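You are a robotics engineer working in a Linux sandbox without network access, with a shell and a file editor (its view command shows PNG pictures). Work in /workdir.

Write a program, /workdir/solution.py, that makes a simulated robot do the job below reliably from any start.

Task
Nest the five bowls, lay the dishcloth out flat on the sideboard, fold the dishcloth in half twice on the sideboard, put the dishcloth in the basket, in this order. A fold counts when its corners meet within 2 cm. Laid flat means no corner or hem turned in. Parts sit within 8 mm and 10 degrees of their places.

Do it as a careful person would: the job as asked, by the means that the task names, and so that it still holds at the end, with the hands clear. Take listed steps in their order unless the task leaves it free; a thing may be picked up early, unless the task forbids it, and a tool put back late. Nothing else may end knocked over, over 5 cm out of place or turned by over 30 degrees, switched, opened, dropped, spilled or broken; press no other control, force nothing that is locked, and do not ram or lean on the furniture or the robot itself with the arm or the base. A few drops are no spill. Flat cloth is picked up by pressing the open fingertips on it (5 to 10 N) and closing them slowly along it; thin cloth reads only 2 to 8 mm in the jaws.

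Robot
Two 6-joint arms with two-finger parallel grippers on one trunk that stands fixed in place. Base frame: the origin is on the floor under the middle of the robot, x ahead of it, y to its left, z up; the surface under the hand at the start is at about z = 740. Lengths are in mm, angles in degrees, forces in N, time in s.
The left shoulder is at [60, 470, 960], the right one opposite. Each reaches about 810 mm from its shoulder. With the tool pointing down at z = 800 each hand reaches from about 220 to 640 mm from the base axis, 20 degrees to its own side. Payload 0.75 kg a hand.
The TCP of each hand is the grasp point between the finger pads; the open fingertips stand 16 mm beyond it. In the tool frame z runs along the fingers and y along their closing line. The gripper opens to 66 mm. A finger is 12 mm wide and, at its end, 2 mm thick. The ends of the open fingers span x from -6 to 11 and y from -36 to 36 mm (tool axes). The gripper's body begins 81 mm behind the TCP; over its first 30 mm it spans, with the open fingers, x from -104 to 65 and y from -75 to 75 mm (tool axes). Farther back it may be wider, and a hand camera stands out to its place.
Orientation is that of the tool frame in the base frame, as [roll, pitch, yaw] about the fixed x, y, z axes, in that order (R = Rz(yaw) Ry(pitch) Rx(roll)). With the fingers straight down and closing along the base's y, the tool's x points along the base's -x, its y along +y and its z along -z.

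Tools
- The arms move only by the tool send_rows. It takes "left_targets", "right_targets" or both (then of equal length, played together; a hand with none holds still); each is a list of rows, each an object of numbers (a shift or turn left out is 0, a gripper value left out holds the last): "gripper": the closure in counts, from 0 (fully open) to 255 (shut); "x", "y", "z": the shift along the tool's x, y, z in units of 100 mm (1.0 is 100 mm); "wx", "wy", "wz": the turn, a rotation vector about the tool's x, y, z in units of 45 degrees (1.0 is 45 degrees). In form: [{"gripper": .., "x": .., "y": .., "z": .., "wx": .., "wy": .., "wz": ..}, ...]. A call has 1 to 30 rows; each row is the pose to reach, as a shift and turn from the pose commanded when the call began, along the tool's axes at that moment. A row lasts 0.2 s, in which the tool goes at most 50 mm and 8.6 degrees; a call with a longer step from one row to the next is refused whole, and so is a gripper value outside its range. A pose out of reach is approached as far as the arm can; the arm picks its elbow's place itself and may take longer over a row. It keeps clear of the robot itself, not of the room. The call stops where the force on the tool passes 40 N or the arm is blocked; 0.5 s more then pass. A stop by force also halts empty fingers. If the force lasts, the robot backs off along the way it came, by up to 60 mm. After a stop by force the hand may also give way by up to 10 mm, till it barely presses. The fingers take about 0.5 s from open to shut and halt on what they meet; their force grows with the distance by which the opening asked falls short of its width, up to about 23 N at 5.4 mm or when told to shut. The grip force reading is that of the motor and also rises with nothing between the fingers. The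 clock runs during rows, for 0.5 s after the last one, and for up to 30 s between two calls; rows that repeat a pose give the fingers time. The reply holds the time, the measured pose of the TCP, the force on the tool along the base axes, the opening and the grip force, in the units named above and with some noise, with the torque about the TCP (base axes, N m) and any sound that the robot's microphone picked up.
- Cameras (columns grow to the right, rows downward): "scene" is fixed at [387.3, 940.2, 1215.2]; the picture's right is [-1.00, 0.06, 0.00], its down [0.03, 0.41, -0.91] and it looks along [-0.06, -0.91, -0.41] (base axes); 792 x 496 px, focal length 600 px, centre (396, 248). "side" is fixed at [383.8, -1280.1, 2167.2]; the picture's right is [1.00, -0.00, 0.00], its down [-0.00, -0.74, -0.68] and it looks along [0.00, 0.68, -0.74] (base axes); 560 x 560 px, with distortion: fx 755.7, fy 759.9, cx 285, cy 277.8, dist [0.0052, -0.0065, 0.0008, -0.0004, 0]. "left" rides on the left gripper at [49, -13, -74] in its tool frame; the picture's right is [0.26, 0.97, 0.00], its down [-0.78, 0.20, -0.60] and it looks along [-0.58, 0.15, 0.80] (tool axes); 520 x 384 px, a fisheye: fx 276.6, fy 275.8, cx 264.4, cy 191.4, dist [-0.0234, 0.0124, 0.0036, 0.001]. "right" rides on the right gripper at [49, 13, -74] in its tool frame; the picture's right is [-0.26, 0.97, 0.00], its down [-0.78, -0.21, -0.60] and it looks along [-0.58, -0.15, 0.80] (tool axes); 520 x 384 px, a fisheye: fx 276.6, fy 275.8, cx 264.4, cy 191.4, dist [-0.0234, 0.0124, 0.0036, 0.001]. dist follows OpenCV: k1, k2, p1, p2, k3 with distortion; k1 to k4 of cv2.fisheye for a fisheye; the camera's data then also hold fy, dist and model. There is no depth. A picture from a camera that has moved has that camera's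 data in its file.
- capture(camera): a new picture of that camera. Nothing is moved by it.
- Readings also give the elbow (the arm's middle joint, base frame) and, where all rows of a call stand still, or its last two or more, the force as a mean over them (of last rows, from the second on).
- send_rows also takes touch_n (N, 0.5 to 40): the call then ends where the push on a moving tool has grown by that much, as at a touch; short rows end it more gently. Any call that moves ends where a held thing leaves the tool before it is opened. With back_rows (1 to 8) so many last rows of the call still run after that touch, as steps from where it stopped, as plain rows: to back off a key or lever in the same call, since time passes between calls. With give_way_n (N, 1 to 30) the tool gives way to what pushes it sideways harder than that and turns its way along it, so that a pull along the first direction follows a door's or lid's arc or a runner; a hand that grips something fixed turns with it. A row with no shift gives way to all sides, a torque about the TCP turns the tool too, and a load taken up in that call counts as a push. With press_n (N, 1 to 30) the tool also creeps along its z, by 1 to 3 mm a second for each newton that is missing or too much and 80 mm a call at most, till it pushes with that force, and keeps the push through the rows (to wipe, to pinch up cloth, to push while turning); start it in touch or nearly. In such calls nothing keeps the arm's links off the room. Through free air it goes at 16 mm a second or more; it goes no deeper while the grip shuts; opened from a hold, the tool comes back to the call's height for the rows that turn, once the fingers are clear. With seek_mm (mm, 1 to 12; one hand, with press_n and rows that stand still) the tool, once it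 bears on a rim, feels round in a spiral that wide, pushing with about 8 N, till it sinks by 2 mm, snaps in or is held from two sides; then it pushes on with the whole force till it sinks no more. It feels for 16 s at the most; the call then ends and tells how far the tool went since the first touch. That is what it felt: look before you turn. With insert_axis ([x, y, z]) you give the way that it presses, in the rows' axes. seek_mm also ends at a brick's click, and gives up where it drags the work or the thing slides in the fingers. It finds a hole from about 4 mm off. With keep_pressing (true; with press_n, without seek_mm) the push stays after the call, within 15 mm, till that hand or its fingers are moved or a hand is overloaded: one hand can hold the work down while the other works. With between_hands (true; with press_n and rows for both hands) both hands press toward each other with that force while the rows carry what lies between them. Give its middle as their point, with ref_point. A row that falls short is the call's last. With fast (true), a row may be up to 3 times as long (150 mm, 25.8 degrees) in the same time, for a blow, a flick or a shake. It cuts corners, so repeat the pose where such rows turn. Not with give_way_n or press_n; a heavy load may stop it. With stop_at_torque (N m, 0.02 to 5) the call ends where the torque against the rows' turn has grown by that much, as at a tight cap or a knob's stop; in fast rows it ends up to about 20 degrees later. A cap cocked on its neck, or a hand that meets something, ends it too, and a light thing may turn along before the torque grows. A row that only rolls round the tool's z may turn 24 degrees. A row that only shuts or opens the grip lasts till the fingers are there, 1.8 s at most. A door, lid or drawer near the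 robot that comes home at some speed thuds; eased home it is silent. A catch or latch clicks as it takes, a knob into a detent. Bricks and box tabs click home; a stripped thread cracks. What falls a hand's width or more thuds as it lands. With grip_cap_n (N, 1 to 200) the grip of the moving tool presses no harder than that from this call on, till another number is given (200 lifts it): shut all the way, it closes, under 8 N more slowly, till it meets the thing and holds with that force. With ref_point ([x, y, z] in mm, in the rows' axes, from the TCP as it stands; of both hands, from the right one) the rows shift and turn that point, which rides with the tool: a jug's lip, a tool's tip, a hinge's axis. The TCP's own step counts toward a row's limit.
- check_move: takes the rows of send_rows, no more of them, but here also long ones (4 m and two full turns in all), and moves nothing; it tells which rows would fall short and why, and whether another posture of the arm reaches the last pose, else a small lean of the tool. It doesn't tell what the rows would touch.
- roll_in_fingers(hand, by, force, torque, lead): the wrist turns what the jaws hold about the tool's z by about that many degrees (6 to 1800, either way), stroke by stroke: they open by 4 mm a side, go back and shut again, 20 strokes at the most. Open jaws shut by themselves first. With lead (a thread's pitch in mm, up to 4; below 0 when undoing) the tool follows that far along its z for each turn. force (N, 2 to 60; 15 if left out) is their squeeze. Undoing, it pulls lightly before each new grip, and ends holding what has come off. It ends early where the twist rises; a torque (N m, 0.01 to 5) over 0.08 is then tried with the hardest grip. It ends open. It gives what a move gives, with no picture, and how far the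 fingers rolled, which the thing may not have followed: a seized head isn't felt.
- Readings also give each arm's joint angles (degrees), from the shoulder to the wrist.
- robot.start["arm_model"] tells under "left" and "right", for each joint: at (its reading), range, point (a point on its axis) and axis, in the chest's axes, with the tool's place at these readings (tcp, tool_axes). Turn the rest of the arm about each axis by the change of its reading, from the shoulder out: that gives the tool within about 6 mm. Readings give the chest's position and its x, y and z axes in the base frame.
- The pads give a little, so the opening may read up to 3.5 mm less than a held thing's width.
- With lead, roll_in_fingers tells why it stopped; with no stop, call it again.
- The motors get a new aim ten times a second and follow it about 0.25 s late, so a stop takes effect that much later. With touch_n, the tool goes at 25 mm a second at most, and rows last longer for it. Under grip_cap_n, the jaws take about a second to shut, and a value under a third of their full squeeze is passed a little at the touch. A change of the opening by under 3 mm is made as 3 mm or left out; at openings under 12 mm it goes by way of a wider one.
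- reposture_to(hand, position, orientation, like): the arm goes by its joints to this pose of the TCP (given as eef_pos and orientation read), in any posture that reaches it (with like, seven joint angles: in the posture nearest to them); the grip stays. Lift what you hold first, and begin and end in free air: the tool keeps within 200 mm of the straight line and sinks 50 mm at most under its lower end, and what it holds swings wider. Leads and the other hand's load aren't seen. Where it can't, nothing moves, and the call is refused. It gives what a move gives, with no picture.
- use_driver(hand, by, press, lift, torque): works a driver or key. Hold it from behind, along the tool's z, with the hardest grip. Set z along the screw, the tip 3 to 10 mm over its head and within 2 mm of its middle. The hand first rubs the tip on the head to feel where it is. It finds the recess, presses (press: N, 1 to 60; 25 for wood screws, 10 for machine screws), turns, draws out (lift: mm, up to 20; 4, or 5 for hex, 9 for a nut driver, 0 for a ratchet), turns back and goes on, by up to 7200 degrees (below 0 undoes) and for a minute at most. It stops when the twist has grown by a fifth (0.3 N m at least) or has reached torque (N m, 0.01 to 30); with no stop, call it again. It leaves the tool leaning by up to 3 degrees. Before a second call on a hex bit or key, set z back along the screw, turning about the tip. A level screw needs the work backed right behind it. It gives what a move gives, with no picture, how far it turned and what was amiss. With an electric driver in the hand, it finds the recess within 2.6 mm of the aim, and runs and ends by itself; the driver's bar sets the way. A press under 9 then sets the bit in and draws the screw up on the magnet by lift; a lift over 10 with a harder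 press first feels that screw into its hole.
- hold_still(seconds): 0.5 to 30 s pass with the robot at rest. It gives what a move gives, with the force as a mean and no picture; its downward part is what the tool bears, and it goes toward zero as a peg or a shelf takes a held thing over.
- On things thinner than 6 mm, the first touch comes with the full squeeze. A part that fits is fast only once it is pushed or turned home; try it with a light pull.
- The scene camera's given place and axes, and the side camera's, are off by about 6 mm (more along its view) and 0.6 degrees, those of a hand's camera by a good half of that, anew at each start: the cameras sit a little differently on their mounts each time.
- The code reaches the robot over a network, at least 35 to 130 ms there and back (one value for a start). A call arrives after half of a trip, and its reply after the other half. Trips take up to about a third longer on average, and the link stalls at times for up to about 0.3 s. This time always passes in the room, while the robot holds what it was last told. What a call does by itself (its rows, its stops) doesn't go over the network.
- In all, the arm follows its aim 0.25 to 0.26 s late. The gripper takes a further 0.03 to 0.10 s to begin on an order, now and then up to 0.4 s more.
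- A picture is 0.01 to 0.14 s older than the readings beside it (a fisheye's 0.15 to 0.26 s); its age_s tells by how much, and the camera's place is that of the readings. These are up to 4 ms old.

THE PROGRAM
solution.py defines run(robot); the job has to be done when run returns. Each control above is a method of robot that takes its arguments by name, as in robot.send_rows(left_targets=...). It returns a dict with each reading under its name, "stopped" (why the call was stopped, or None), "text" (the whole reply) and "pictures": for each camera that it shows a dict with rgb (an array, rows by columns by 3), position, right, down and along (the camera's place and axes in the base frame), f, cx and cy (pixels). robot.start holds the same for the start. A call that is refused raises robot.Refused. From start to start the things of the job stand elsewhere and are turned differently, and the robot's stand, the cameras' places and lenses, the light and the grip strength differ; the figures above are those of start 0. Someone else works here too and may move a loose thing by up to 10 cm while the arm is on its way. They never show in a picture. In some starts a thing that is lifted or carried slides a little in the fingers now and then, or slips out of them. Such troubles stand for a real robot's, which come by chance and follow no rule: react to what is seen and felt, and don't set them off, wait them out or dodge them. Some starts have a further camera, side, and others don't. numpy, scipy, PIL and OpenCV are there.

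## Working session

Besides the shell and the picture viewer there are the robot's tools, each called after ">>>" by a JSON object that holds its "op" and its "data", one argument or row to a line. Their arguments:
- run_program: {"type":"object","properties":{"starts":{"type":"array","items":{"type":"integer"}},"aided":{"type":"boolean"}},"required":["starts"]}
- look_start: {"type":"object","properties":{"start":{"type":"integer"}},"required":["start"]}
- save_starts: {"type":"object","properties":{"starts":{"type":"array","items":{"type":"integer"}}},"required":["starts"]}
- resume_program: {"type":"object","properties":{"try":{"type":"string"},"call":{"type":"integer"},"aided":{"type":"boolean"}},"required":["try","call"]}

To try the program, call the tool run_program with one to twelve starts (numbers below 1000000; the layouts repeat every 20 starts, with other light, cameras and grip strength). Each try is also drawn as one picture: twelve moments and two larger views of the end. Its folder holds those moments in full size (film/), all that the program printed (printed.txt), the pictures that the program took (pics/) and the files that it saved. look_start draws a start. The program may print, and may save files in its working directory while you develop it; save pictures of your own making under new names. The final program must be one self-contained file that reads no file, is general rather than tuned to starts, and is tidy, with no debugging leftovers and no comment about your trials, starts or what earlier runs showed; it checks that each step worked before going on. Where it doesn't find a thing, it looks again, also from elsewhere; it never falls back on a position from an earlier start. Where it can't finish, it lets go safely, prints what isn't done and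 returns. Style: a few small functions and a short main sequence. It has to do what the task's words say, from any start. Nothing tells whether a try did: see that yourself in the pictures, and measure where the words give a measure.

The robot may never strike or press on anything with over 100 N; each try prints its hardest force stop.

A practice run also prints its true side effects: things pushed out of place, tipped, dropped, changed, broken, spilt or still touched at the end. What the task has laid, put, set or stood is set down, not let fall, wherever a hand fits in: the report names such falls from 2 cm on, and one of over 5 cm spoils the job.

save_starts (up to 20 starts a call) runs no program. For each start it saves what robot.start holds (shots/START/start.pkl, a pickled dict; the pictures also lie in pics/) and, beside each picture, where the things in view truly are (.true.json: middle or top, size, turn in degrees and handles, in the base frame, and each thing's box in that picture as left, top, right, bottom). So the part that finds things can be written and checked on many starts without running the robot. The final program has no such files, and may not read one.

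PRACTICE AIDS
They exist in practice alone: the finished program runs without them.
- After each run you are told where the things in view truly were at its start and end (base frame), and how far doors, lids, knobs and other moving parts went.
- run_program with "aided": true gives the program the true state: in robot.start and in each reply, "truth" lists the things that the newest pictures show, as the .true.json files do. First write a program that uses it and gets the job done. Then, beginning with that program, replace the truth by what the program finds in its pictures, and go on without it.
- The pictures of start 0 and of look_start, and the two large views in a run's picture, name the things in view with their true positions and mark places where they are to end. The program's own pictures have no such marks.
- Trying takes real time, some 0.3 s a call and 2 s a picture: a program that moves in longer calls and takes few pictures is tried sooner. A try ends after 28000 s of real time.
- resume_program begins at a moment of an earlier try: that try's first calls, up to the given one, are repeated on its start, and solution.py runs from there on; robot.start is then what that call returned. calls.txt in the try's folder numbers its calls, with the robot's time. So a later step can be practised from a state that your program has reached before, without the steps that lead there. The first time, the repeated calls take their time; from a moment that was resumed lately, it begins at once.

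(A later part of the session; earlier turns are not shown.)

>>> {"op": "run_program", "data": {
  "starts": [229,231,232,234,224,236,237,238,239,240,241,242],
  "aided": true
}}

```text
start 229: the program ran to its end; ended at 570 s after 377 calls; force stops 0; side effects: none; picture: runs/106_start229/film.png
truly, at the start (base frame, mm): blue prep bowl middle [341.0, 278.0, 765.0], turned -96.0 degrees; green prep bowl middle [551.0, 367.0, 763.0], turned -95.0 degrees; yellow prep bowl middle [439.0, 360.0, 761.0], turned -89.0 degrees; orange prep bowl middle [472.0, 264.0, 759.0], turned -90.0 degrees; red prep bowl middle [559.0, 148.0, 757.0], turned -79.0 degrees; dishcloth middle [417.0, -27.0, 753.0], its own corners [[337.0, 77.0, 741.0], [332.0, -116.0, 741.0], [520.0, -131.0, 751.0], [513.0, 61.0, 741.0]], 40% lying open; sideboard top [448.0, -30.0, 740.0], turned 90.0 degrees; cloth basket top [440.0, -355.0, 744.0], turned -90.0 degrees; basket middle [440.0, -355.0, 762.0], turned -90.0 degrees
truly, at the end (base frame, mm): blue prep bowl middle [341.0, 365.0, 765.0], turned -97.0 degrees; green prep bowl middle [342.0, 363.0, 767.0], turned -82.0 degrees; yellow prep bowl middle [343.0, 363.0, 769.0], turned -92.0 degrees; orange prep bowl middle [343.0, 365.0, 771.0], turned -92.0 degrees; red prep bowl middle [342.0, 363.0, 773.0], turned -166.0 degrees; dishcloth middle [453.0, -347.0, 752.0], its own corners [[539.0, -414.0, 747.0], [533.0, -418.0, 747.0], [532.0, -418.0, 745.0], [530.0, -413.0, 754.0]], 26% lying open; sideboard top [448.0, -30.0, 740.0], turned 90.0 degrees; cloth basket top [440.0, -355.0, 744.0], turned -90.0 degrees; basket middle [440.0, -355.0, 762.0], turned -90.0 degrees

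start 231: the program ran to its end; ended at 576 s after 398 calls; force stops 0; side effects: none; picture: runs/106_start231/film.png
truly, at the start (base frame, mm): blue prep bowl middle [356.0, 245.0, 765.0], turned -89.0 degrees; green prep bowl middle [555.0, 349.0, 763.0], turned -82.0 degrees; yellow prep bowl middle [326.0, 363.0, 761.0], turned -91.0 degrees; orange prep bowl middle [484.0, 244.0, 759.0], turned -91.0 degrees; red prep bowl middle [562.0, 165.0, 757.0], turned -91.0 degrees; dishcloth middle [417.0, -28.0, 753.0], its own corners [[337.0, 77.0, 741.0], [332.0, -116.0, 741.0], [520.0, -131.0, 751.0], [513.0, 60.0, 741.0]], 40% lying open; sideboard top [448.0, -30.0, 740.0], turned 90.0 degrees; cloth basket top [440.0, -355.0, 744.0], turned -90.0 degrees; basket middle [440.0, -355.0, 762.0], turned -90.0 degrees
truly, at the end (base frame, mm): blue prep bowl middle [357.0, 365.0, 765.0], turned -88.0 degrees; green prep bowl middle [358.0, 363.0, 767.0], turned -72.0 degrees; yellow prep bowl middle [359.0, 367.0, 769.0], turned -92.0 degrees; orange prep bowl middle [359.0, 368.0, 771.0], turned -91.0 degrees; red prep bowl middle [357.0, 365.0, 773.0], turned -157.0 degrees; dishcloth middle [468.0, -349.0, 753.0], its own corners [[555.0, -411.0, 746.0], [556.0, -406.0, 746.0], [556.0, -405.0, 745.0], [546.0, -416.0, 760.0]], 25% lying open; sideboard top [448.0, -30.0, 740.0], turned 90.0 degrees; cloth basket top [440.0, -355.0, 744.0], turned -90.0 degrees; basket middle [440.0, -355.0, 762.0], turned -90.0 degrees

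start 232: the program ran to its end; ended at 574 s after 383 calls; force stops 0; side effects: none; picture: runs/106_start232/film.png
truly, at the start (base frame, mm): blue prep bowl middle [343.0, 242.0, 765.0], turned -107.0 degrees; green prep bowl middle [566.0, 363.0, 763.0], turned -101.0 degrees; yellow prep bowl middle [401.0, 369.0, 761.0], turned -70.0 degrees; orange prep bowl middle [475.0, 144.0, 759.0], turned -56.0 degrees; red prep bowl middle [582.0, 176.0, 757.0], turned -100.0 degrees; dishcloth middle [417.0, -28.0, 753.0], its own corners [[337.0, 77.0, 741.0], [332.0, -116.0, 741.0], [520.0, -131.0, 751.0], [513.0, 60.0, 741.0]], 40% lying open; sideboard top [448.0, -30.0, 740.0], turned 90.0 degrees; cloth basket top [440.0, -355.0, 744.0], turned -90.0 degrees; basket middle [440.0, -355.0, 762.0], turned -90.0 degrees
truly, at the end (base frame, mm): blue prep bowl middle [344.0, 368.0, 765.0], turned -106.0 degrees; green prep bowl middle [346.0, 367.0, 767.0], turned -90.0 degrees; yellow prep bowl middle [345.0, 370.0, 769.0], turned -69.0 degrees; orange prep bowl middle [343.0, 367.0, 771.0], turned -88.0 degrees; red prep bowl middle [342.0, 369.0, 773.0], turned -40.0 degrees; dishcloth middle [465.0, -347.0, 753.0], its own corners [[551.0, -415.0, 747.0], [545.0, -414.0, 746.0], [543.0, -415.0, 745.0], [548.0, -417.0, 749.0]], 26% lying open; sideboard top [448.0, -30.0, 740.0], turned 90.0 degrees; cloth basket top [440.0, -355.0, 744.0], turned -90.0 degrees; basket middle [440.0, -355.0, 762.0], turned -90.0 degrees

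start 234: the program ran to its end; ended at 577 s after 383 calls; force stops 0; side effects: none; picture: runs/106_start234/film.png
truly, at the start (base frame, mm): blue prep bowl middle [333.0, 201.0, 765.0], turned -99.0 degrees; green prep bowl middle [572.0, 353.0, 763.0], turned -90.0 degrees; yellow prep bowl middle [464.0, 382.0, 761.0], turned -90.0 degrees; orange prep bowl middle [504.0, 166.0, 759.0], turned -80.0 degrees; red prep bowl middle [545.0, 249.0, 757.0], turned -77.0 degrees; dishcloth middle [417.0, -28.0, 753.0], its own corners [[337.0, 77.0, 741.0], [332.0, -116.0, 741.0], [520.0, -131.0, 751.0], [513.0, 60.0, 741.0]], 40% lying open; sideboard top [448.0, -30.0, 740.0], turned 90.0 degrees; cloth basket top [440.0, -355.0, 744.0], turned -90.0 degrees; basket middle [440.0, -355.0, 762.0], turned -90.0 degrees
truly, at the end (base frame, mm): blue prep bowl middle [332.0, 367.0, 765.0], turned -102.0 degrees; green prep bowl middle [335.0, 370.0, 767.0], turned -62.0 degrees; yellow prep bowl middle [337.0, 372.0, 769.0], turned -89.0 degrees; orange prep bowl middle [335.0, 370.0, 771.0], turned -113.0 degrees; red prep bowl middle [335.0, 374.0, 773.0], turned -47.0 degrees; dishcloth middle [454.0, -354.0, 753.0], its own corners [[538.0, -424.0, 746.0], [537.0, -424.0, 745.0], [534.0, -427.0, 745.0], [533.0, -414.0, 751.0]], 24% lying open; sideboard top [448.0, -30.0, 740.0], turned 90.0 degrees; cloth basket top [440.0, -355.0, 744.0], turned -90.0 degrees; basket middle [440.0, -355.0, 762.0], turned -90.0 degrees

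start 224: the program ran to its end; ended at 624 s after 391 calls; force stops 0; side effects: none; picture: runs/106_start224/film.png
truly, at the start (base frame, mm): blue prep bowl middle [356.0, 196.0, 765.0], turned -73.0 degrees; green prep bowl middle [559.0, 363.0, 763.0], turned -86.0 degrees; yellow prep bowl middle [376.0, 356.0, 761.0], turned -78.0 degrees; orange prep bowl middle [485.0, 147.0, 759.0], turned -86.0 degrees; red prep bowl middle [547.0, 260.0, 757.0], turned -86.0 degrees; dishcloth middle [417.0, -28.0, 753.0], its own corners [[337.0, 77.0, 741.0], [332.0, -116.0, 741.0], [520.0, -131.0, 751.0], [513.0, 60.0, 741.0]], 40% lying open; sideboard top [448.0, -30.0, 740.0], turned 90.0 degrees; cloth basket top [440.0, -355.0, 744.0], turned -90.0 degrees
truly, at the end (base frame, mm): blue prep bowl middle [359.0, 365.0, 765.0], turned -75.0 degrees; green prep bowl middle [360.0, 367.0, 767.0], turned -87.0 degrees; yellow prep bowl middle [361.0, 368.0, 769.0], turned -84.0 degrees; orange prep bowl middle [358.0, 365.0, 771.0], turned -105.0 degrees; red prep bowl middle [359.0, 366.0, 773.0], turned -71.0 degrees; dishcloth middle [492.0, -356.0, 754.0], its own corners [[567.0, -429.0, 746.0], [567.0, -421.0, 745.0], [563.0, -427.0, 750.0], [569.0, -428.0, 765.0]], 24% lying open; sideboard top [448.0, -30.0, 740.0], turned 90.0 degrees; cloth basket top [440.0, -355.0, 744.0], turned -90.0 degrees; basket middle [440.0, -355.0, 762.0], turned -90.0 degrees
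Stopped, as the dishcloth is not wholly in the basket. Not done: put it in the basket.

start 236: the program ran to its end; ended at 592 s after 401 calls; force stops 0; side effects: none; picture: runs/106_start236/film.png
truly, at the start (base frame, mm): blue prep bowl middle [324.0, 319.0, 765.0], turned -90.0 degrees; green prep bowl middle [577.0, 352.0, 763.0], turned -91.0 degrees; yellow prep bowl middle [469.0, 342.0, 761.0], turned -87.0 degrees; orange prep bowl middle [527.0, 145.0, 759.0], turned -78.0 degrees; red prep bowl middle [475.0, 245.0, 757.0], turned -107.0 degrees; dishcloth middle [417.0, -28.0, 753.0], its own corners [[337.0, 77.0, 741.0], [332.0, -116.0, 741.0], [520.0, -131.0, 751.0], [513.0, 60.0, 741.0]], 40% lying open; sideboard top [448.0, -30.0, 740.0], turned 90.0 degrees; cloth basket top [440.0, -355.0, 744.0], turned -90.0 degrees; basket middle [440.0, -355.0, 762.0], turned -90.0 degrees
truly, at the end (base frame, mm): blue prep bowl middle [323.0, 370.0, 765.0], turned -89.0 degrees; green prep bowl middle [324.0, 367.0, 767.0], turned -165.0 degrees; yellow prep bowl middle [322.0, 371.0, 769.0], turned -85.0 degrees; orange prep bowl middle [324.0, 369.0, 771.0], turned -135.0 degrees; red prep bowl middle [322.0, 366.0, 773.0], turned -159.0 degrees; dishcloth middle [444.0, -351.0, 753.0], its own corners [[524.0, -427.0, 747.0], [523.0, -425.0, 746.0], [521.0, -426.0, 745.0], [518.0, -420.0, 751.0]], 25% lying open; sideboard top [448.0, -30.0, 740.0], turned 90.0 degrees; cloth basket top [440.0, -355.0, 744.0], turned -90.0 degrees; basket middle [440.0, -355.0, 762.0], turned -90.0 degrees

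start 237: the program ran to its end; ended at 616 s after 407 calls; force stops 0; side effects: none; picture: runs/106_start237/film.png
truly, at the start (base frame, mm): blue prep bowl middle [339.0, 253.0, 765.0], turned -93.0 degrees; green prep bowl middle [581.0, 360.0, 763.0], turned -88.0 degrees; yellow prep bowl middle [468.0, 363.0, 761.0], turned -84.0 degrees; orange prep bowl middle [554.0, 143.0, 759.0], turned -82.0 degrees; red prep bowl middle [483.0, 228.0, 757.0], turned -91.0 degrees; dishcloth middle [417.0, -28.0, 753.0], its own corners [[337.0, 77.0, 741.0], [332.0, -116.0, 741.0], [520.0, -131.0, 751.0], [513.0, 60.0, 741.0]], 40% lying open; sideboard top [448.0, -30.0, 740.0], turned 90.0 degrees; cloth basket top [440.0, -355.0, 744.0], turned -90.0 degrees; basket middle [440.0, -355.0, 762.0], turned -90.0 degrees
truly, at the end (base frame, mm): blue prep bowl middle [338.0, 369.0, 765.0], turned -93.0 degrees; green prep bowl middle [340.0, 370.0, 767.0], turned -60.0 degrees; yellow prep bowl middle [339.0, 375.0, 769.0], turned -83.0 degrees; orange prep bowl middle [340.0, 373.0, 771.0], turned -144.0 degrees; red prep bowl middle [337.0, 370.0, 773.0], turned -99.0 degrees; dishcloth middle [459.0, -344.0, 753.0], its own corners [[548.0, -419.0, 746.0], [541.0, -363.0, 745.0], [539.0, -415.0, 745.0], [539.0, -426.0, 752.0]], 27% lying open; sideboard top [448.0, -30.0, 740.0], turned 90.0 degrees; cloth basket top [440.0, -356.0, 744.0], turned -90.0 degrees; basket middle [440.0, -356.0, 762.0], turned -90.0 degrees

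start 238: the program ran to its end; ended at 574 s after 378 calls; force stops 0; side effects: none; picture: runs/106_start238/film.png
truly, at the start (base frame, mm): blue prep bowl middle [361.0, 168.0, 765.0], turned -100.0 degrees; green prep bowl middle [542.0, 361.0, 763.0], turned -95.0 degrees; yellow prep bowl middle [396.0, 384.0, 761.0], turned -90.0 degrees; orange prep bowl middle [585.0, 124.0, 759.0], turned -90.0 degrees; red prep bowl middle [557.0, 233.0, 757.0], turned -62.0 degrees; dishcloth middle [417.0, -28.0, 753.0], its own corners [[337.0, 77.0, 741.0], [332.0, -116.0, 741.0], [520.0, -131.0, 751.0], [513.0, 60.0, 741.0]], 40% lying open; sideboard top [448.0, -30.0, 740.0], turned 90.0 degrees; cloth basket top [440.0, -355.0, 744.0], turned -90.0 degrees
truly, at the end (base frame, mm): blue prep bowl middle [363.0, 365.0, 765.0], turned -100.0 degrees; green prep bowl middle [365.0, 364.0, 767.0], turned -99.0 degrees; yellow prep bowl middle [365.0, 368.0, 769.0], turned -90.0 degrees; orange prep bowl middle [363.0, 366.0, 771.0], turned -163.0 degrees; red prep bowl middle [366.0, 367.0, 773.0], turned -57.0 degrees; dishcloth middle [459.0, -348.0, 753.0], its own corners [[535.0, -433.0, 745.0], [533.0, -422.0, 746.0], [534.0, -418.0, 745.0], [532.0, -421.0, 751.0]], 24% lying open; sideboard top [448.0, -30.0, 740.0], turned 90.0 degrees; cloth basket top [440.0, -355.0, 744.0], turned -90.0 degrees; basket middle [440.0, -355.0, 762.0], turned -90.0 degrees

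start 239: the program ran to its end; ended at 654 s after 423 calls; force stops 0; side effects: none; picture: runs/106_start239/film.png
truly, at the start (base frame, mm): blue prep bowl middle [338.0, 182.0, 765.0], turned -87.0 degrees; green prep bowl middle [546.0, 364.0, 763.0], turned -88.0 degrees; yellow prep bowl middle [428.0, 354.0, 761.0], turned -83.0 degrees; orange prep bowl middle [547.0, 136.0, 759.0], turned -61.0 degrees; red prep bowl middle [499.0, 254.0, 757.0], turned -76.0 degrees; dishcloth middle [417.0, -27.0, 753.0], its own corners [[337.0, 77.0, 741.0], [332.0, -116.0, 741.0], [520.0, -131.0, 751.0], [513.0, 61.0, 741.0]], 40% lying open; sideboard top [448.0, -30.0, 740.0], turned 90.0 degrees; cloth basket top [440.0, -355.0, 744.0], turned -90.0 degrees; basket middle [440.0, -355.0, 762.0], turned -90.0 degrees
truly, at the end (base frame, mm): blue prep bowl middle [338.0, 366.0, 765.0], turned -86.0 degrees; green prep bowl middle [340.0, 367.0, 767.0], turned -72.0 degrees; yellow prep bowl middle [340.0, 371.0, 769.0], turned -79.0 degrees; orange prep bowl middle [338.0, 368.0, 771.0], turned -118.0 degrees; red prep bowl middle [340.0, 372.0, 773.0], turned -96.0 degrees; dishcloth middle [474.0, -356.0, 754.0], its own corners [[557.0, -431.0, 755.0], [554.0, -426.0, 752.0], [548.0, -431.0, 745.0], [550.0, -426.0, 757.0]], 23% lying open; sideboard top [448.0, -30.0, 740.0], turned 90.0 degrees; cloth basket top [440.0, -355.0, 744.0], turned -90.0 degrees; basket middle [440.0, -355.0, 762.0], turned -90.0 degrees

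start 240: the program ran to its end; ended at 596 s after 396 calls; force stops 0; side effects: none; picture: runs/106_start240/film.png
truly, at the start (base frame, mm): blue prep bowl middle [337.0, 271.0, 765.0], turned -92.0 degrees; green prep bowl middle [542.0, 370.0, 763.0], turned -90.0 degrees; yellow prep bowl middle [436.0, 351.0, 761.0], turned -90.0 degrees; orange prep bowl middle [562.0, 136.0, 759.0], turned -85.0 degrees; red prep bowl middle [501.0, 243.0, 757.0], turned -108.0 degrees; dishcloth middle [417.0, -28.0, 753.0], its own corners [[337.0, 77.0, 741.0], [332.0, -116.0, 741.0], [520.0, -131.0, 751.0], [513.0, 60.0, 741.0]], 40% lying open; sideboard top [448.0, -30.0, 740.0], turned 90.0 degrees; cloth basket top [440.0, -355.0, 744.0], turned -90.0 degrees; basket middle [440.0, -355.0, 762.0], turned -90.0 degrees
truly, at the end (base frame, mm): blue prep bowl middle [334.0, 365.0, 765.0], turned -87.0 degrees; green prep bowl middle [335.0, 365.0, 767.0], turned -65.0 degrees; yellow prep bowl middle [335.0, 369.0, 769.0], turned -83.0 degrees; orange prep bowl middle [334.0, 367.0, 771.0], turned -171.0 degrees; red prep bowl middle [332.0, 365.0, 773.0], turned -129.0 degrees; dishcloth middle [454.0, -357.0, 752.0], its own corners [[545.0, -424.0, 746.0], [544.0, -418.0, 745.0], [539.0, -422.0, 745.0], [537.0, -413.0, 751.0]], 24% lying open; sideboard top [448.0, -30.0, 740.0], turned 90.0 degrees; cloth basket top [440.0, -355.0, 744.0], turned -90.0 degrees; basket middle [440.0, -355.0, 762.0], turned -90.0 degrees

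start 241: the program ran to its end; ended at 686 s after 463 calls; force stops 1, the hardest at 40 N; side effects: none; picture: runs/106_start241/film.png
truly, at the start (base frame, mm): blue prep bowl middle [338.0, 221.0, 765.0], turned -95.0 degrees; green prep bowl middle [567.0, 344.0, 763.0], turned -90.0 degrees; yellow prep bowl middle [382.0, 354.0, 761.0], turned -108.0 degrees; orange prep bowl middle [534.0, 141.0, 759.0], turned -122.0 degrees; red prep bowl middle [515.0, 241.0, 757.0], turned -86.0 degrees; dishcloth middle [417.0, -28.0, 753.0], its own corners [[337.0, 77.0, 741.0], [332.0, -116.0, 741.0], [520.0, -131.0, 751.0], [513.0, 60.0, 741.0]], 40% lying open; sideboard top [448.0, -30.0, 740.0], turned 90.0 degrees; cloth basket top [440.0, -355.0, 744.0], turned -90.0 degrees; basket middle [440.0, -355.0, 762.0], turned -90.0 degrees
truly, at the end (base frame, mm): blue prep bowl middle [339.0, 368.0, 765.0], turned -97.0 degrees; green prep bowl middle [342.0, 368.0, 767.0], turned -64.0 degrees; yellow prep bowl middle [342.0, 373.0, 769.0], turned -106.0 degrees; orange prep bowl middle [343.0, 373.0, 771.0], turned -180.0 degrees; red prep bowl middle [343.0, 373.0, 773.0], turned -130.0 degrees; dishcloth middle [409.0, -71.0, 744.0], its own corners [[544.0, -41.0, 741.0], [534.0, -35.0, 741.0], [455.0, 6.0, 741.0], [480.0, -49.0, 744.0]], 34% lying open; sideboard top [448.0, -30.0, 740.0], turned 90.0 degrees; cloth basket top [440.0, -355.0, 744.0], turned -90.0 degrees; basket middle [440.0, -355.0, 762.0], turned -90.0 degrees
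Stopped, as a fold did not come out even. Not done: put it in the basket.

start 242: the program ran to its end; ended at 597 s after 388 calls; force stops 0; side effects: none; picture: runs/106_start242/film.png
truly, at the start (base frame, mm): blue prep bowl middle [338.0, 320.0, 765.0], turned -74.0 degrees; green prep bowl middle [574.0, 368.0, 763.0], turned -90.0 degrees; yellow prep bowl middle [465.0, 355.0, 761.0], turned -100.0 degrees; orange prep bowl middle [436.0, 149.0, 759.0], turned -88.0 degrees; red prep bowl middle [561.0, 210.0, 757.0], turned -98.0 degrees; dishcloth middle [417.0, -27.0, 753.0], its own corners [[337.0, 77.0, 741.0], [332.0, -116.0, 741.0], [520.0, -131.0, 751.0], [513.0, 61.0, 741.0]], 40% lying open; sideboard top [448.0, -30.0, 740.0], turned 90.0 degrees; cloth basket top [440.0, -355.0, 744.0], turned -90.0 degrees; basket middle [440.0, -355.0, 762.0], turned -90.0 degrees
truly, at the end (base frame, mm): blue prep bowl middle [337.0, 368.0, 765.0], turned -72.0 degrees; green prep bowl middle [336.0, 364.0, 767.0], turned -164.0 degrees; yellow prep bowl middle [337.0, 368.0, 769.0], turned -99.0 degrees; orange prep bowl middle [339.0, 366.0, 771.0], turned -86.0 degrees; red prep bowl middle [338.0, 365.0, 773.0], turned 175.0 degrees; dishcloth middle [457.0, -347.0, 753.0], its own corners [[543.0, -421.0, 746.0], [541.0, -414.0, 747.0], [537.0, -415.0, 745.0], [529.0, -420.0, 752.0]], 25% lying open; sideboard top [448.0, -30.0, 740.0], turned 90.0 degrees; cloth basket top [440.0, -355.0, 744.0], turned -90.0 degrees; basket middle [440.0, -355.0, 762.0], turned -90.0 degrees
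```

```bash
cd /workdir; python3 dev/row.py V,fold1,first:c,dabbed:c,slid,free,smoothed:c,again:c,dab10:c,dragged:c 106; grep -h "MISHAP\|UNFIN" runs/106_*/trace.txt; cat dev/row.py; cat dev/shear.py
```

```text
106 224 0,2 - fol(3,-4|1,-1) fir12.2 -3,6 1,-1 2,-5 -1,0 dab12.1 -2,6 2,-1 3,-5 -3,1 sli12.6 fre29.8 smo18.2 9,-3 0,3 -9,0 -1,-1 aga17.1 8,-1 0,4 -9,-2 1,-2 dab16.0 7,-1 0,4 -9,-1 1,-1 dra21.3 0,-3 0,5 -4,-1 2,-2
106 229 35,2 - fol(2,-3|1,-1) fir11.5 -5,6 2,0 3,-2 -1,-2 dab12.4 -4,6 2,0 4,-3 -3,-3 sli12.3 fre18.2 smo11.0 6,1 0,-2 -2,-2 -4,3 aga11.6 6,1 0,-2 -2,-2 -4,3 dab11.6 6,1 0,-2 -2,-2 -4,3 dra11.4 6,2 0,-2 -2,-2 -4,3
106 231 35,4 - fol(0,-2|2,0) fir11.4 -1,4 1,0 0,2 1,-6 dab16.6 0,8 0,-2 0,2 0,-8 sli17.6 fre22.2 smo21.5 2,-1 2,4 4,5 -8,-7 aga21.1 2,-2 3,3 3,4 -8,-6 dab22.1 2,-2 4,4 4,5 -8,-6 dra21.1 2,-2 3,4 3,4 -7,-6
106 232 0,2 - fol(2,-4|0,0) fir10.3 -3,4 1,3 3,-2 0,-5 dab10.2 -2,5 2,2 4,-3 -3,-4 sli10.8 fre12.6 smo13.2 6,-1 2,2 0,1 -8,-1 aga8.3 4,0 -2,2 -4,1 2,-2 dab8.2 4,0 -2,2 -4,0 1,-2 dra8.2 4,0 -2,1 -4,0 1,-2
106 234 0,4 - fol(2,0|2,3) fir9.5 -2,1 0,3 1,0 1,-5 dab11.8 -2,2 1,4 2,1 -1,-6 sli11.7 fre19.2 smo14.8 2,-2 1,-2 -2,-4 -1,9 aga14.4 2,-2 1,-2 -2,-4 -1,9 dab13.9 2,-2 1,-2 -2,-4 -2,8 dra14.4 2,-2 2,-2 -2,-5 -2,8
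106 236 0,2 - fol(1,-3|2,0) fir9.6 -3,3 1,3 4,0 -1,-5 dab10.8 -2,4 1,2 4,-1 -4,-5 sli10.9 fre9.7 smo9.9 2,-2 1,0 -1,-2 -3,4 aga9.4 2,-2 2,0 0,-1 -4,4 dab10.0 2,-2 2,0 0,-2 -4,4 dra10.0 2,-2 2,0 0,-2 -4,4
106 237 35,2 - fol(3,-2|2,2) fir36.5 10,0 -24,8 4,-4 10,-4 dab37.1 12,0 -24,8 4,-2 10,-6 sli38.3 fre58.0 smo61.1 7,-10 -2,41 -3,-10 -1,-20 aga63.4 6,-13 -1,43 -3,-9 -3,-20 dab63.4 6,-14 -1,43 -3,-9 -3,-20 dra63.4 6,-13 -1,43 -3,-9 -3,-20
106 238 0,4 - fol(1,-2|4,1) fir8.7 -3,4 2,-2 1,0 0,-2 dab11.0 -3,6 3,-3 2,0 -1,-3 sli11.4 fre18.1 smo13.2 1,-9 -1,2 1,4 -1,2 aga16.0 1,-10 -1,2 2,6 -1,2 dab16.0 1,-10 -1,1 1,6 -2,2 dra15.0 2,-10 0,2 0,6 -2,2
106 239 35,4 - fol(1,-1|3,2) fir9.0 -2,0 0,2 2,2 0,-4 dab9.0 -2,3 1,1 2,1 -1,-5 sli10.5 fre19.5 smo13.3 6,-2 2,3 -6,-5 -2,3 aga13.5 5,-2 2,2 -4,-2 -3,2 dab14.1 5,-2 2,2 -5,-2 -3,2 dra13.5 5,-2 2,2 -4,-2 -2,2
106 240 0,2 - fol(1,-2|2,2) fir10.6 -2,3 3,2 4,-3 -4,-3 dab11.2 -2,5 2,3 3,-2 -4,-5 sli11.7 fre15.2 smo14.5 4,-6 2,1 -2,-2 -4,6 aga14.5 4,-5 2,1 -2,-2 -4,7 dab14.2 4,-6 2,1 -2,-2 -3,6 dra14.5 4,-5 3,1 -2,-3 -4,6
106 241 35,2 - fol(0,-3|-4,6) fir(-59,-22|-87,3) dab(-62,-23|-88,14) sli(-64,-8|-79,41) - - - - -
106 242 0,4 - fol(0,-2|2,-1) fir13.2 -3,6 1,0 4,-5 -1,0 dab15.8 -2,8 2,0 4,-6 -4,-1 sli13.7 fre16.4 smo15.5 5,-4 4,4 -1,2 -9,-2 aga15.4 5,-4 4,4 -1,3 -9,-2 dab15.4 6,-4 4,4 0,3 -8,-2 dra15.3 6,-4 4,4 0,2 -8,-2
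622 #389 UNFINISHED the dishcloth is not wholly in the basket
432 #291 MISHAP the fingers did not catch the dishcloth
451 #301 MISHAP an arm was stopped on its way
667 #449 MISHAP a fold did not come out even
675 #455 MISHAP a fold did not come out even
684 #461 UNFINISHED a fold did not come out even
import re,glob,sys
keys=sys.argv[1].split(',')
for r in sorted(sum([glob.glob('runs/%s_start*'%b) for b in sys.argv[2:]],[])):
    t=open(r+'/trace.txt').read(); v=re.search(r' V (.*)',t); out=[re.sub(r"'\w+': |[{} ]",'',v[1]) if v else '']
    if 'checkpoint flat' not in t: print(r[5:],'no flat'); continue
    t=t[t.index('checkpoint flat'):]
    for k in keys:
        k,_,w=k.partition(':'); n=0
        if k[-1].isdigit() and not k.startswith('fold'): k,n=k[:-1],int(k[-1])
        ms=re.findall(r'#\d+ (?:checkpoint )?'+k+r' (.*)',t)
        if len(ms)<=n: out.append('-'); continue
        m=ms[n]; g=re.search(r'GAPS \[(.*?), (.*?), .*?\] \[(.*?), (.*?), .*?\] NL \[(.*?), (.*?), .*?\] NR \[(.*?), (.*?), (.*?)\]',m); s=re.search(r'SPREAD (\S+) at \S+ \S+ \S+ (\[\[.*\]\])',m)
        if w=='t': x=m.split('|')[0].replace(' ','')
        elif g: x={'':'(%s,%s|%s,%s)'%g.groups()[:4],'L':'(%s,%s)'%g.groups()[:2],'R':'(%s,%s)'%g.groups()[2:4],'N':'(%s,%s|NR %s,%s)'%(g.groups()[2:4]+g.groups()[6:8])}.get(w,'(%s,%s|%s,%s)'%g.groups()[:4])
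        elif s: x=s[1]+(' '+' '.join('%d,%d'%tuple(c[:2]) for c in eval(s[2])) if w=='c' else '')
        else: x='?'
        out.append(k[:3]+x)
    print(r[5:8],r[-3:],*out)
import re,glob,sys,numpy as np
def T(line):
    s=re.search(r'SPREAD \S+ at \[.*?\] (\[\[.*\]\])',line)
    if s: return np.array(eval(s[1]),float)
    g=re.search(r'GAPS (\[.*?\]) (\[.*?\]) NL (\[.*?\]) NR (\[.*?\])',line)
    if g:
        a,b,nl,nr=(np.array(eval(x),float) for x in g.groups()); return np.array([nl,nr,nr+b,nl+a])
for r in sorted(sum([glob.glob('runs/%s_start*'%b) for b in sys.argv[1:]],[])):
    t=open(r+'/trace.txt').read(); out=[]
    for k,ang in (('fold1',90),('raised',90),('in',90),('spread',90),('turn',-90),('low',90),('rfree',90),('pinned',90),('out',90),('dabbed',90),('slid',-48),('beak',-48),('down',0),('free',0),('stroked',0),('dab1',0)):
        ms=re.findall(r'#\d+ (?:checkpoint )?'+k+r' (.*)',t); c=T(ms[-1]) if ms else None
        if c is None: out.append('%s -'%k[:3]); continue
        u=np.array([np.cos(np.radians(ang)),np.sin(np.radians(ang)),0]); v=np.cross([0,0,1],u); d=c[0]-c[3]
        if k in('raised','in','turn'): out.append('%s %2.0f'%(k[:3],np.linalg.norm(d)))
        elif k in ('fold1','spread','rfree','pinned'): out.append('%s %2.0f'%(k[:3],d@u))
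        else: out.append('%s %2.0f,%d'%(k[:3],d@u,round(d@v))+('/%d'%round((c[1]-c[2])@u) if k in('dabbed','slid','dab1') else ''))
    print(r[-3:],*out)
```

```bash
cd /workdir; cut -c1-330 runs/106_start241/trace.txt | tail -45; echo; cut -c1-330 runs/106_start237/trace.txt | tail -45
```

```text
381 #254 crease [394.4 132.3 740. ] [347.9 114.3 744. ] | GAPS [0, -3, 2] [-4, 6, 2] NL [466, 142, 741] NR [472, -219, 741] top 768 open 0.50
395 #262 scooped 0.0 [-0.5 -0.4  2.5] | GAPS [-1, -3, 2] [-4, 6, 2] NL [467, 142, 741] NR [472, -219, 741] top 769 open 0.50
411 #275 scooped 0.0 [-0.2  2.2  4.6] | GAPS [-3, -3, 2] [-3, 6, 2] NL [456, 146, 741] NR [475, -212, 741] top 770 open 0.48
432 #291 tighten 0.0 25.4
432 #291 scooped 0.0 [-3.1  4.7  7. ] | GAPS [-15, 0, 3] [-3, 5, 2] NL [467, 155, 741] NR [466, -203, 741] top 773 open 0.48
432 #291 MISHAP the fingers did not catch the dishcloth
439 #295 OUTLINE [410. -36.] [141. 352.] 3 35661 | GAPS [-14, 0, 3] [-3, 6, 2] NL [462, 155, 741] NR [466, -204, 741] top 773 open 0.49
443 #298 crease [389.8 142.1 740. ] [344.3 124.1 744. ] | GAPS [-14, 0, 3] [-3, 6, 2] NL [462, 155, 741] NR [466, -204, 741] top 773 open 0.49
451 #301 !! send_rows stopped in row 4 (right hand): the force on the tool passed its limit at 40 N (the readings are from after the stop); the commanded pose is now the measured one
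451 #301 MISHAP an arm was stopped on its way
457 #305 OUTLINE [410. -35.] [142. 351.] 2 39700 | GAPS [-14, 0, 3] [-3, 6, 2] NL [462, 155, 741] NR [466, -204, 741] top 773 open 0.49
462 #308 crease [390.  143.2 740. ] [344.5 125.2 744. ] | GAPS [-14, 0, 3] [-3, 6, 2] NL [462, 155, 741] NR [466, -204, 741] top 773 open 0.49
481 #321 tighten 0.0 26.1
481 #321 scooped 0.0 [-1.4  2.7  3.6] | GAPS [-13, -1, 3] [-3, 6, 2] NL [458, 156, 741] NR [466, -204, 741] top 772 open 0.50
500 #336 !! send_rows right hand out of reach, approached as far as the arm can: row 1 (row 1: the arm can't take that pose from this posture; short by 0.0 mm and 3.0 degrees) | stopped in row 2 (right hand): the held thin
502 #337 tighten 2.0 31.6
502 #337 scooped 2.0 [1.5 2.4 8.7] | GAPS [-18, 7, 2] [-3, 6, 2] NL [442, 165, 741] NR [468, -190, 741] top 774 open 0.48
510 #344 raised | GAPS [-26, -23, 67] [-2, 6, 2] NL [401, 162, 741] NR [464, -179, 741] top 887 open 0.37
516 #348 hanging [  12.   66. -117.] [-9. -2.  5.] [[-6, 4, -22], [-30, -17, 48]] | GAPS [-24, -21, 70] [-3, 6, 2] NL [399, 161, 741] NR [464, -177, 741] top 890 open 0.37
525 #355 round 26 [ 0.1   0.38 -0.92] [0.99 0.   0.11] | GAPS [-12, -18, 75] [-2, 7, 2] NL [387, 160, 741] NR [463, -174, 741] top 894 open 0.37
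528 #356 in 1.7 [[27, 26], [-48, 36]] | GAPS [-16, -19, 72] [-2, 6, 2] NL [395, 167, 747] NR [464, -171, 741] top 895 open 0.36
534 #360 spread 138 | GAPS [-79, 14, 25] [2, 15, 2] NL [506, 124, 892] NR [458, -147, 741] top 917 open 0.39
540 #363 hang | [[506, 212, 1084], [467, 232, 749], [373, 206, 745], [435, 177, 1080]] top 1094 open 0.08
549 #369 turn [488. -79. 873.] | [[504, -65, 878], [483, 120, 742], [393, 130, 741], [346, -113, 836]] top 897 open 0.42
562 #380 hover 482 [484. 116. 743.] [[-1.0, 4.0], [-91.0, 14.0]] | [[499, 67, 797], [483, 120, 742], [393, 130, 741], [434, 61, 792]] top 810 open 0.35
570 #388 hover 500.1642135623731 [487. 116. 743.] [[-4.0, 4.0], [-94.0, 14.0]] | [[518, 68, 794], [483, 120, 742], [393, 130, 741], [454, 59, 791]] top 810 open 0.36
586 #402 low [473.  91. 749.] | [[493, 108, 752], [484, 122, 742], [393, 130, 741], [428, 105, 752]] top 770 open 0.34
595 #410 rfree | [[495, 108, 755], [484, 122, 742], [394, 130, 741], [432, 101, 753]] top 764 open 0.34
603 #414 pinned [-1.  1.  1.] | [[497, 107, 756], [484, 122, 742], [394, 130, 741], [434, 101, 755]] top 765 open 0.33
608 #416 out | GAPS [-60, -18, 3] [-87, 2, 0] NL [493, 122, 741] NR [480, 129, 741] top 763 open 0.34
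622 #425 first | GAPS [-59, -22, 3] [-87, 3, 0] NL [497, 125, 741] NR [482, 129, 741] top 763 open 0.33
637 #434 dabbed | GAPS [-62, -23, 3] [-88, 14, 0] NL [517, 125, 741] NR [505, 129, 741] top 763 open 0.34
640 #435 checkpoint fold2 | GAPS [-62, -23, 3] [-88, 14, 0] NL [517, 125, 741] NR [505, 129, 741] top 763 open 0.34
643 #437 OUTLINE [408.  49.] [182. 191.] 75 30570 | GAPS [-62, -23, 3] [-88, 14, 0] NL [517, 125, 741] NR [505, 129, 741] top 763 open 0.34
647 #439 basket (array([ 439., -362.,  740.]), 0)
650 #441 OUTLINE [407.  49.] [182. 191.] 75 30960 | GAPS [-62, -23, 3] [-88, 14, 0] NL [517, 125, 741] NR [505, 129, 741] top 763 open 0.34
664 #447 slid | GAPS [-64, -8, 3] [-79, 41, 0] NL [544, -41, 741] NR [534, -35, 741] top 764 open 0.34
667 #449 OUTLINE [418. -83.] [187. 189.] 60 32072 | GAPS [-64, -8, 3] [-79, 41, 0] NL [544, -41, 741] NR [534, -35, 741] top 764 open 0.34
667 #449 MISHAP a fold did not come out even
672 #453 basket (array([ 439., -362.,  740.]), 0)
675 #455 OUTLINE [421. -83.] [189. 189.] 60 28705 | GAPS [-64, -8, 3] [-79, 41, 0] NL [544, -41, 741] NR [534, -35, 741] top 764 open 0.34
675 #455 MISHAP a fold did not come out even
680 #459 basket (array([ 439., -362.,  740.]), 0)
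684 #461 OUTLINE [421. -83.] [188. 188.] 60 28774 | GAPS [-64, -8, 3] [-79, 41, 0] NL [544, -41, 741] NR [534, -35, 741] top 764 open 0.34
684 #461 UNFINISHED a fold did not come out even

340 #231 press [([2.1, 1.6, 0.6], 12.6, -0.13), ([-0.7, 1.6, 0.0], 8.8, 0.03)]
342 #232 closed [(2.5, 28.7, 11.7), (2.2, 31.0, 11.3)]
351 #237 hang | GAPS [10, -4, 1] [22, 2, 3] NL [501, 135, 761] NR [503, -222, 760] top 896 open 0.10
362 #245 checkpoint fold1 | GAPS [3, -2, 1] [2, 2, 1] NL [464, 138, 741] NR [477, -221, 741] top 757 open 0.52
370 #248 OUTLINE [411. -49.] [151. 361.] 2 43136 | GAPS [3, -2, 1] [2, 2, 1] NL [464, 138, 741] NR [477, -221, 741] top 757 open 0.52
371 #250 OUTLINE [411. -49.] [151. 361.] 2 43139 | GAPS [3, -2, 1] [2, 2, 1] NL [464, 138, 741] NR [477, -221, 741] top 757 open 0.52
375 #253 crease [391.4 127.  740. ] [346.9 109.  744. ] | GAPS [3, -2, 1] [2, 2, 1] NL [464, 138, 741] NR [477, -221, 741] top 757 open 0.52
391 #263 scooped 2.2 [1.3 3.1 8.1] | GAPS [-2, 0, 2] [2, 2, 1] NL [468, 139, 741] NR [474, -219, 741] top 758 open 0.51
402 #272 raised | GAPS [4, -3, -1] [2, 2, 1] NL [448, 152, 785] NR [478, -199, 741] top 889 open 0.39
408 #276 hanging [ 54.  74. -92.] [ 0. -0.  1.] [[-2, 4, -1], [2, 1, -2]] | GAPS [4, -3, -1] [2, 1, 1] NL [447, 153, 786] NR [478, -198, 741] top 890 open 0.39
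413 #279 round 10 [ 0.45  0.46 -0.77] [0.86 0.   0.5 ] | GAPS [5, -3, -1] [2, 2, 1] NL [446, 153, 787] NR [478, -198, 741] top 891 open 0.38
416 #280 in 2.9 [[13, 27], [14, 23]] | GAPS [6, -3, 0] [2, 1, 1] NL [443, 153, 786] NR [477, -196, 741] top 892 open 0.39
421 #284 spread 124 | GAPS [4, -4, 0] [2, 1, 1] NL [480, 127, 901] NR [478, -150, 741] top 903 open 0.40
426 #287 hang | GAPS [3, -4, -2] [1, -20, -3] NL [484, 213, 1095] NR [477, 207, 751] top 1097 open 0.05
436 #293 turn [470. -80. 881.] | GAPS [3, -4, 0] [22, -9, -1] NL [479, -61, 893] NR [478, 109, 742] top 899 open 0.33
448 #304 hover 482 [482. 108. 743.] [[-4.0, 1.0], [18.0, -8.0]] | SPREAD 85.1 at [490, 85, 776] [[-1, -18, 34], [-12, 24, -34], [10, 15, -36], [3, -22, 36]] top 814 open 0.29
454 #311 hover 497.7475468957064 [502.  99. 743.] [[-24.0, 10.0], [-2.0, 1.0]] | SPREAD 89.3 at [498, 85, 776] [[7, -18, 34], [-20, 24, -34], [2, 15, -36], [11, -22, 36]] top 814 open 0.30
462 #319 hover 518.1642135623731 [503. 100. 743.] [[-25.0, 9.0], [-3.0, 0.0]] | GAPS [4, -4, 0] [22, -9, -1] NL [527, 67, 812] NR [478, 109, 742] top 817 open 0.30
472 #327 low [490.  73. 753.] | SPREAD 39.4 at [494, 96, 752] [[4, -6, 10], [-17, 12, -10], [5, 4, -12], [8, -10, 12]] top 776 open 0.29
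477 #332 rfree | SPREAD 45.5 at [492, 98, 753] [[8, -5, 11], [-22, 14, -11], [5, 2, -12], [9, -10, 12]] top 773 open 0.29
486 #337 pinned [-1.  2.  2.] | SPREAD 45.8 at [492, 98, 754] [[8, -5, 12], [-22, 14, -12], [5, 2, -13], [8, -10, 13]] top 773 open 0.29
490 #339 out | SPREAD 37.1 at [494, 106, 744] [[10, 0, -1], [-24, 9, -1], [4, -3, -3], [10, -5, 4]] top 773 open 0.29
504 #348 first | SPREAD 36.5 at [494, 108, 743] [[10, 0, 0], [-24, 8, 0], [4, -4, -2], [10, -4, 3]] top 773 open 0.29
515 #353 dabbed | SPREAD 37.1 at [498, 104, 743] [[12, 0, 0], [-24, 8, 0], [4, -2, -2], [10, -6, 2]] top 773 open 0.29
518 #354 checkpoint fold2 | SPREAD 37.1 at [498, 104, 743] [[12, 0, 0], [-24, 8, 0], [4, -2, -2], [10, -6, 2]] top 773 open 0.29
521 #356 OUTLINE [423.  28.] [191. 163.] 82 26543 | SPREAD 37.1 at [498, 104, 743] [[12, 0, 0], [-24, 8, 0], [4, -2, -2], [10, -6, 2]] top 773 open 0.29
524 #358 basket (array([ 436., -360.,  740.]), 0)
527 #360 OUTLINE [423.  27.] [189. 163.] 82 26491 | SPREAD 37.1 at [498, 104, 743] [[12, 0, 0], [-24, 8, 0], [4, -2, -2], [10, -6, 2]] top 773 open 0.29
542 #365 slid | SPREAD 38.3 at [414, -197, 743] [[-9, -8, 0], [23, 13, 0], [-3, -1, -2], [-11, -3, 2]] top 767 open 0.30
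546 #367 OUTLINE [407. -89.] [165. 191.] 41 28389 | SPREAD 38.3 at [414, -197, 743] [[-9, -8, 0], [23, 13, 0], [-3, -1, -2], [-11, -3, 2]] top 767 open 0.30
552 #370 over -94 [[-1, -12], [31, 9], [5, -5], [-3, -7]] | SPREAD 38.3 at [414, -197, 743] [[-9, -8, 0], [23, 13, 0], [-3, -1, -2], [-11, -3, 2]] top 767 open 0.30
560 #377 press [([1.5, 0.6, 1.5], 8.9, 0.1)]
564 #378 closed [(2.2, 31.0, 14.7)]
564 #378 beak 2.2 [[0, -13, 7], [23, 10, 2], [1, -4, 0], [2, -2, 10]] | SPREAD 32.9 at [420, -196, 746] [[-6, -11, 2], [16, 12, -3], [-6, -2, -5], [-4, 0, 5]] top 769 open 0.28
578 #386 down 1.8 [[14, -7, 5], [16, 46, -6], [8, 0, -2], [7, 1, 8]] | SPREAD 54.2 at [512, -415, 752] [[3, -17, 4], [5, 36, -7], [-3, -10, -3], [-4, -9, 7]] top 790 open 0.24
581 #388 free | SPREAD 58.0 at [512, -416, 749] [[2, -15, -2], [6, 39, -4], [-2, -7, -4], [-6, -16, 10]] top 788 open 0.26
589 #391 pin2 [-2.6 -0.9 -0.4] | SPREAD 58.4 at [513, -416, 747] [[2, -15, -2], [7, 39, -2], [-2, -8, -2], [-7, -17, 7]] top 788 open 0.26
591 #392 stroked [-3.8 -0.5 -1.9] | SPREAD 62.3 at [543, -407, 746] [[7, -10, -2], [-2, 41, -2], [-3, -10, -2], [-1, -21, 4]] top 784 open 0.26
592 #393 smoothed | SPREAD 61.1 at [543, -407, 746] [[7, -10, -1], [-2, 41, -1], [-3, -10, -1], [-1, -20, 3]] top 783 open 0.26
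597 #395 pin2 [-2.1 -0.9 -0.5] | SPREAD 61.4 at [543, -408, 747] [[6, -12, -1], [-2, 42, -2], [-3, -10, -2], [-2, -20, 5]] top 783 open 0.26
598 #396 stroked [-3.3  1.4 -0.9] | SPREAD 63.5 at [542, -405, 747] [[6, -13, -2], [0, 43, -2], [-2, -10, -2], [-2, -20, 6]] top 782 open 0.27
600 #397 again | SPREAD 63.4 at [543, -405, 747] [[6, -13, -1], [-1, 43, -2], [-3, -9, -2], [-3, -20, 5]] top 782 open 0.27
605 #400 dab1 | SPREAD 63.4 at [542, -406, 747] [[6, -14, -1], [-1, 43, -2], [-3, -9, -2], [-3, -20, 5]] top 782 open 0.27
612 #403 dragged | SPREAD 63.4 at [542, -406, 747] [[6, -13, -1], [-1, 43, -2], [-3, -9, -2], [-3, -20, 5]] top 782 open 0.27
614 #405 OUTLINE [ 457. -346.] [157. 180.] 85 23442 | SPREAD 63.4 at [542, -406, 747] [[6, -13, -1], [-1, 43, -2], [-3, -9, -2], [-3, -20, 5]] top 782 open 0.27
```

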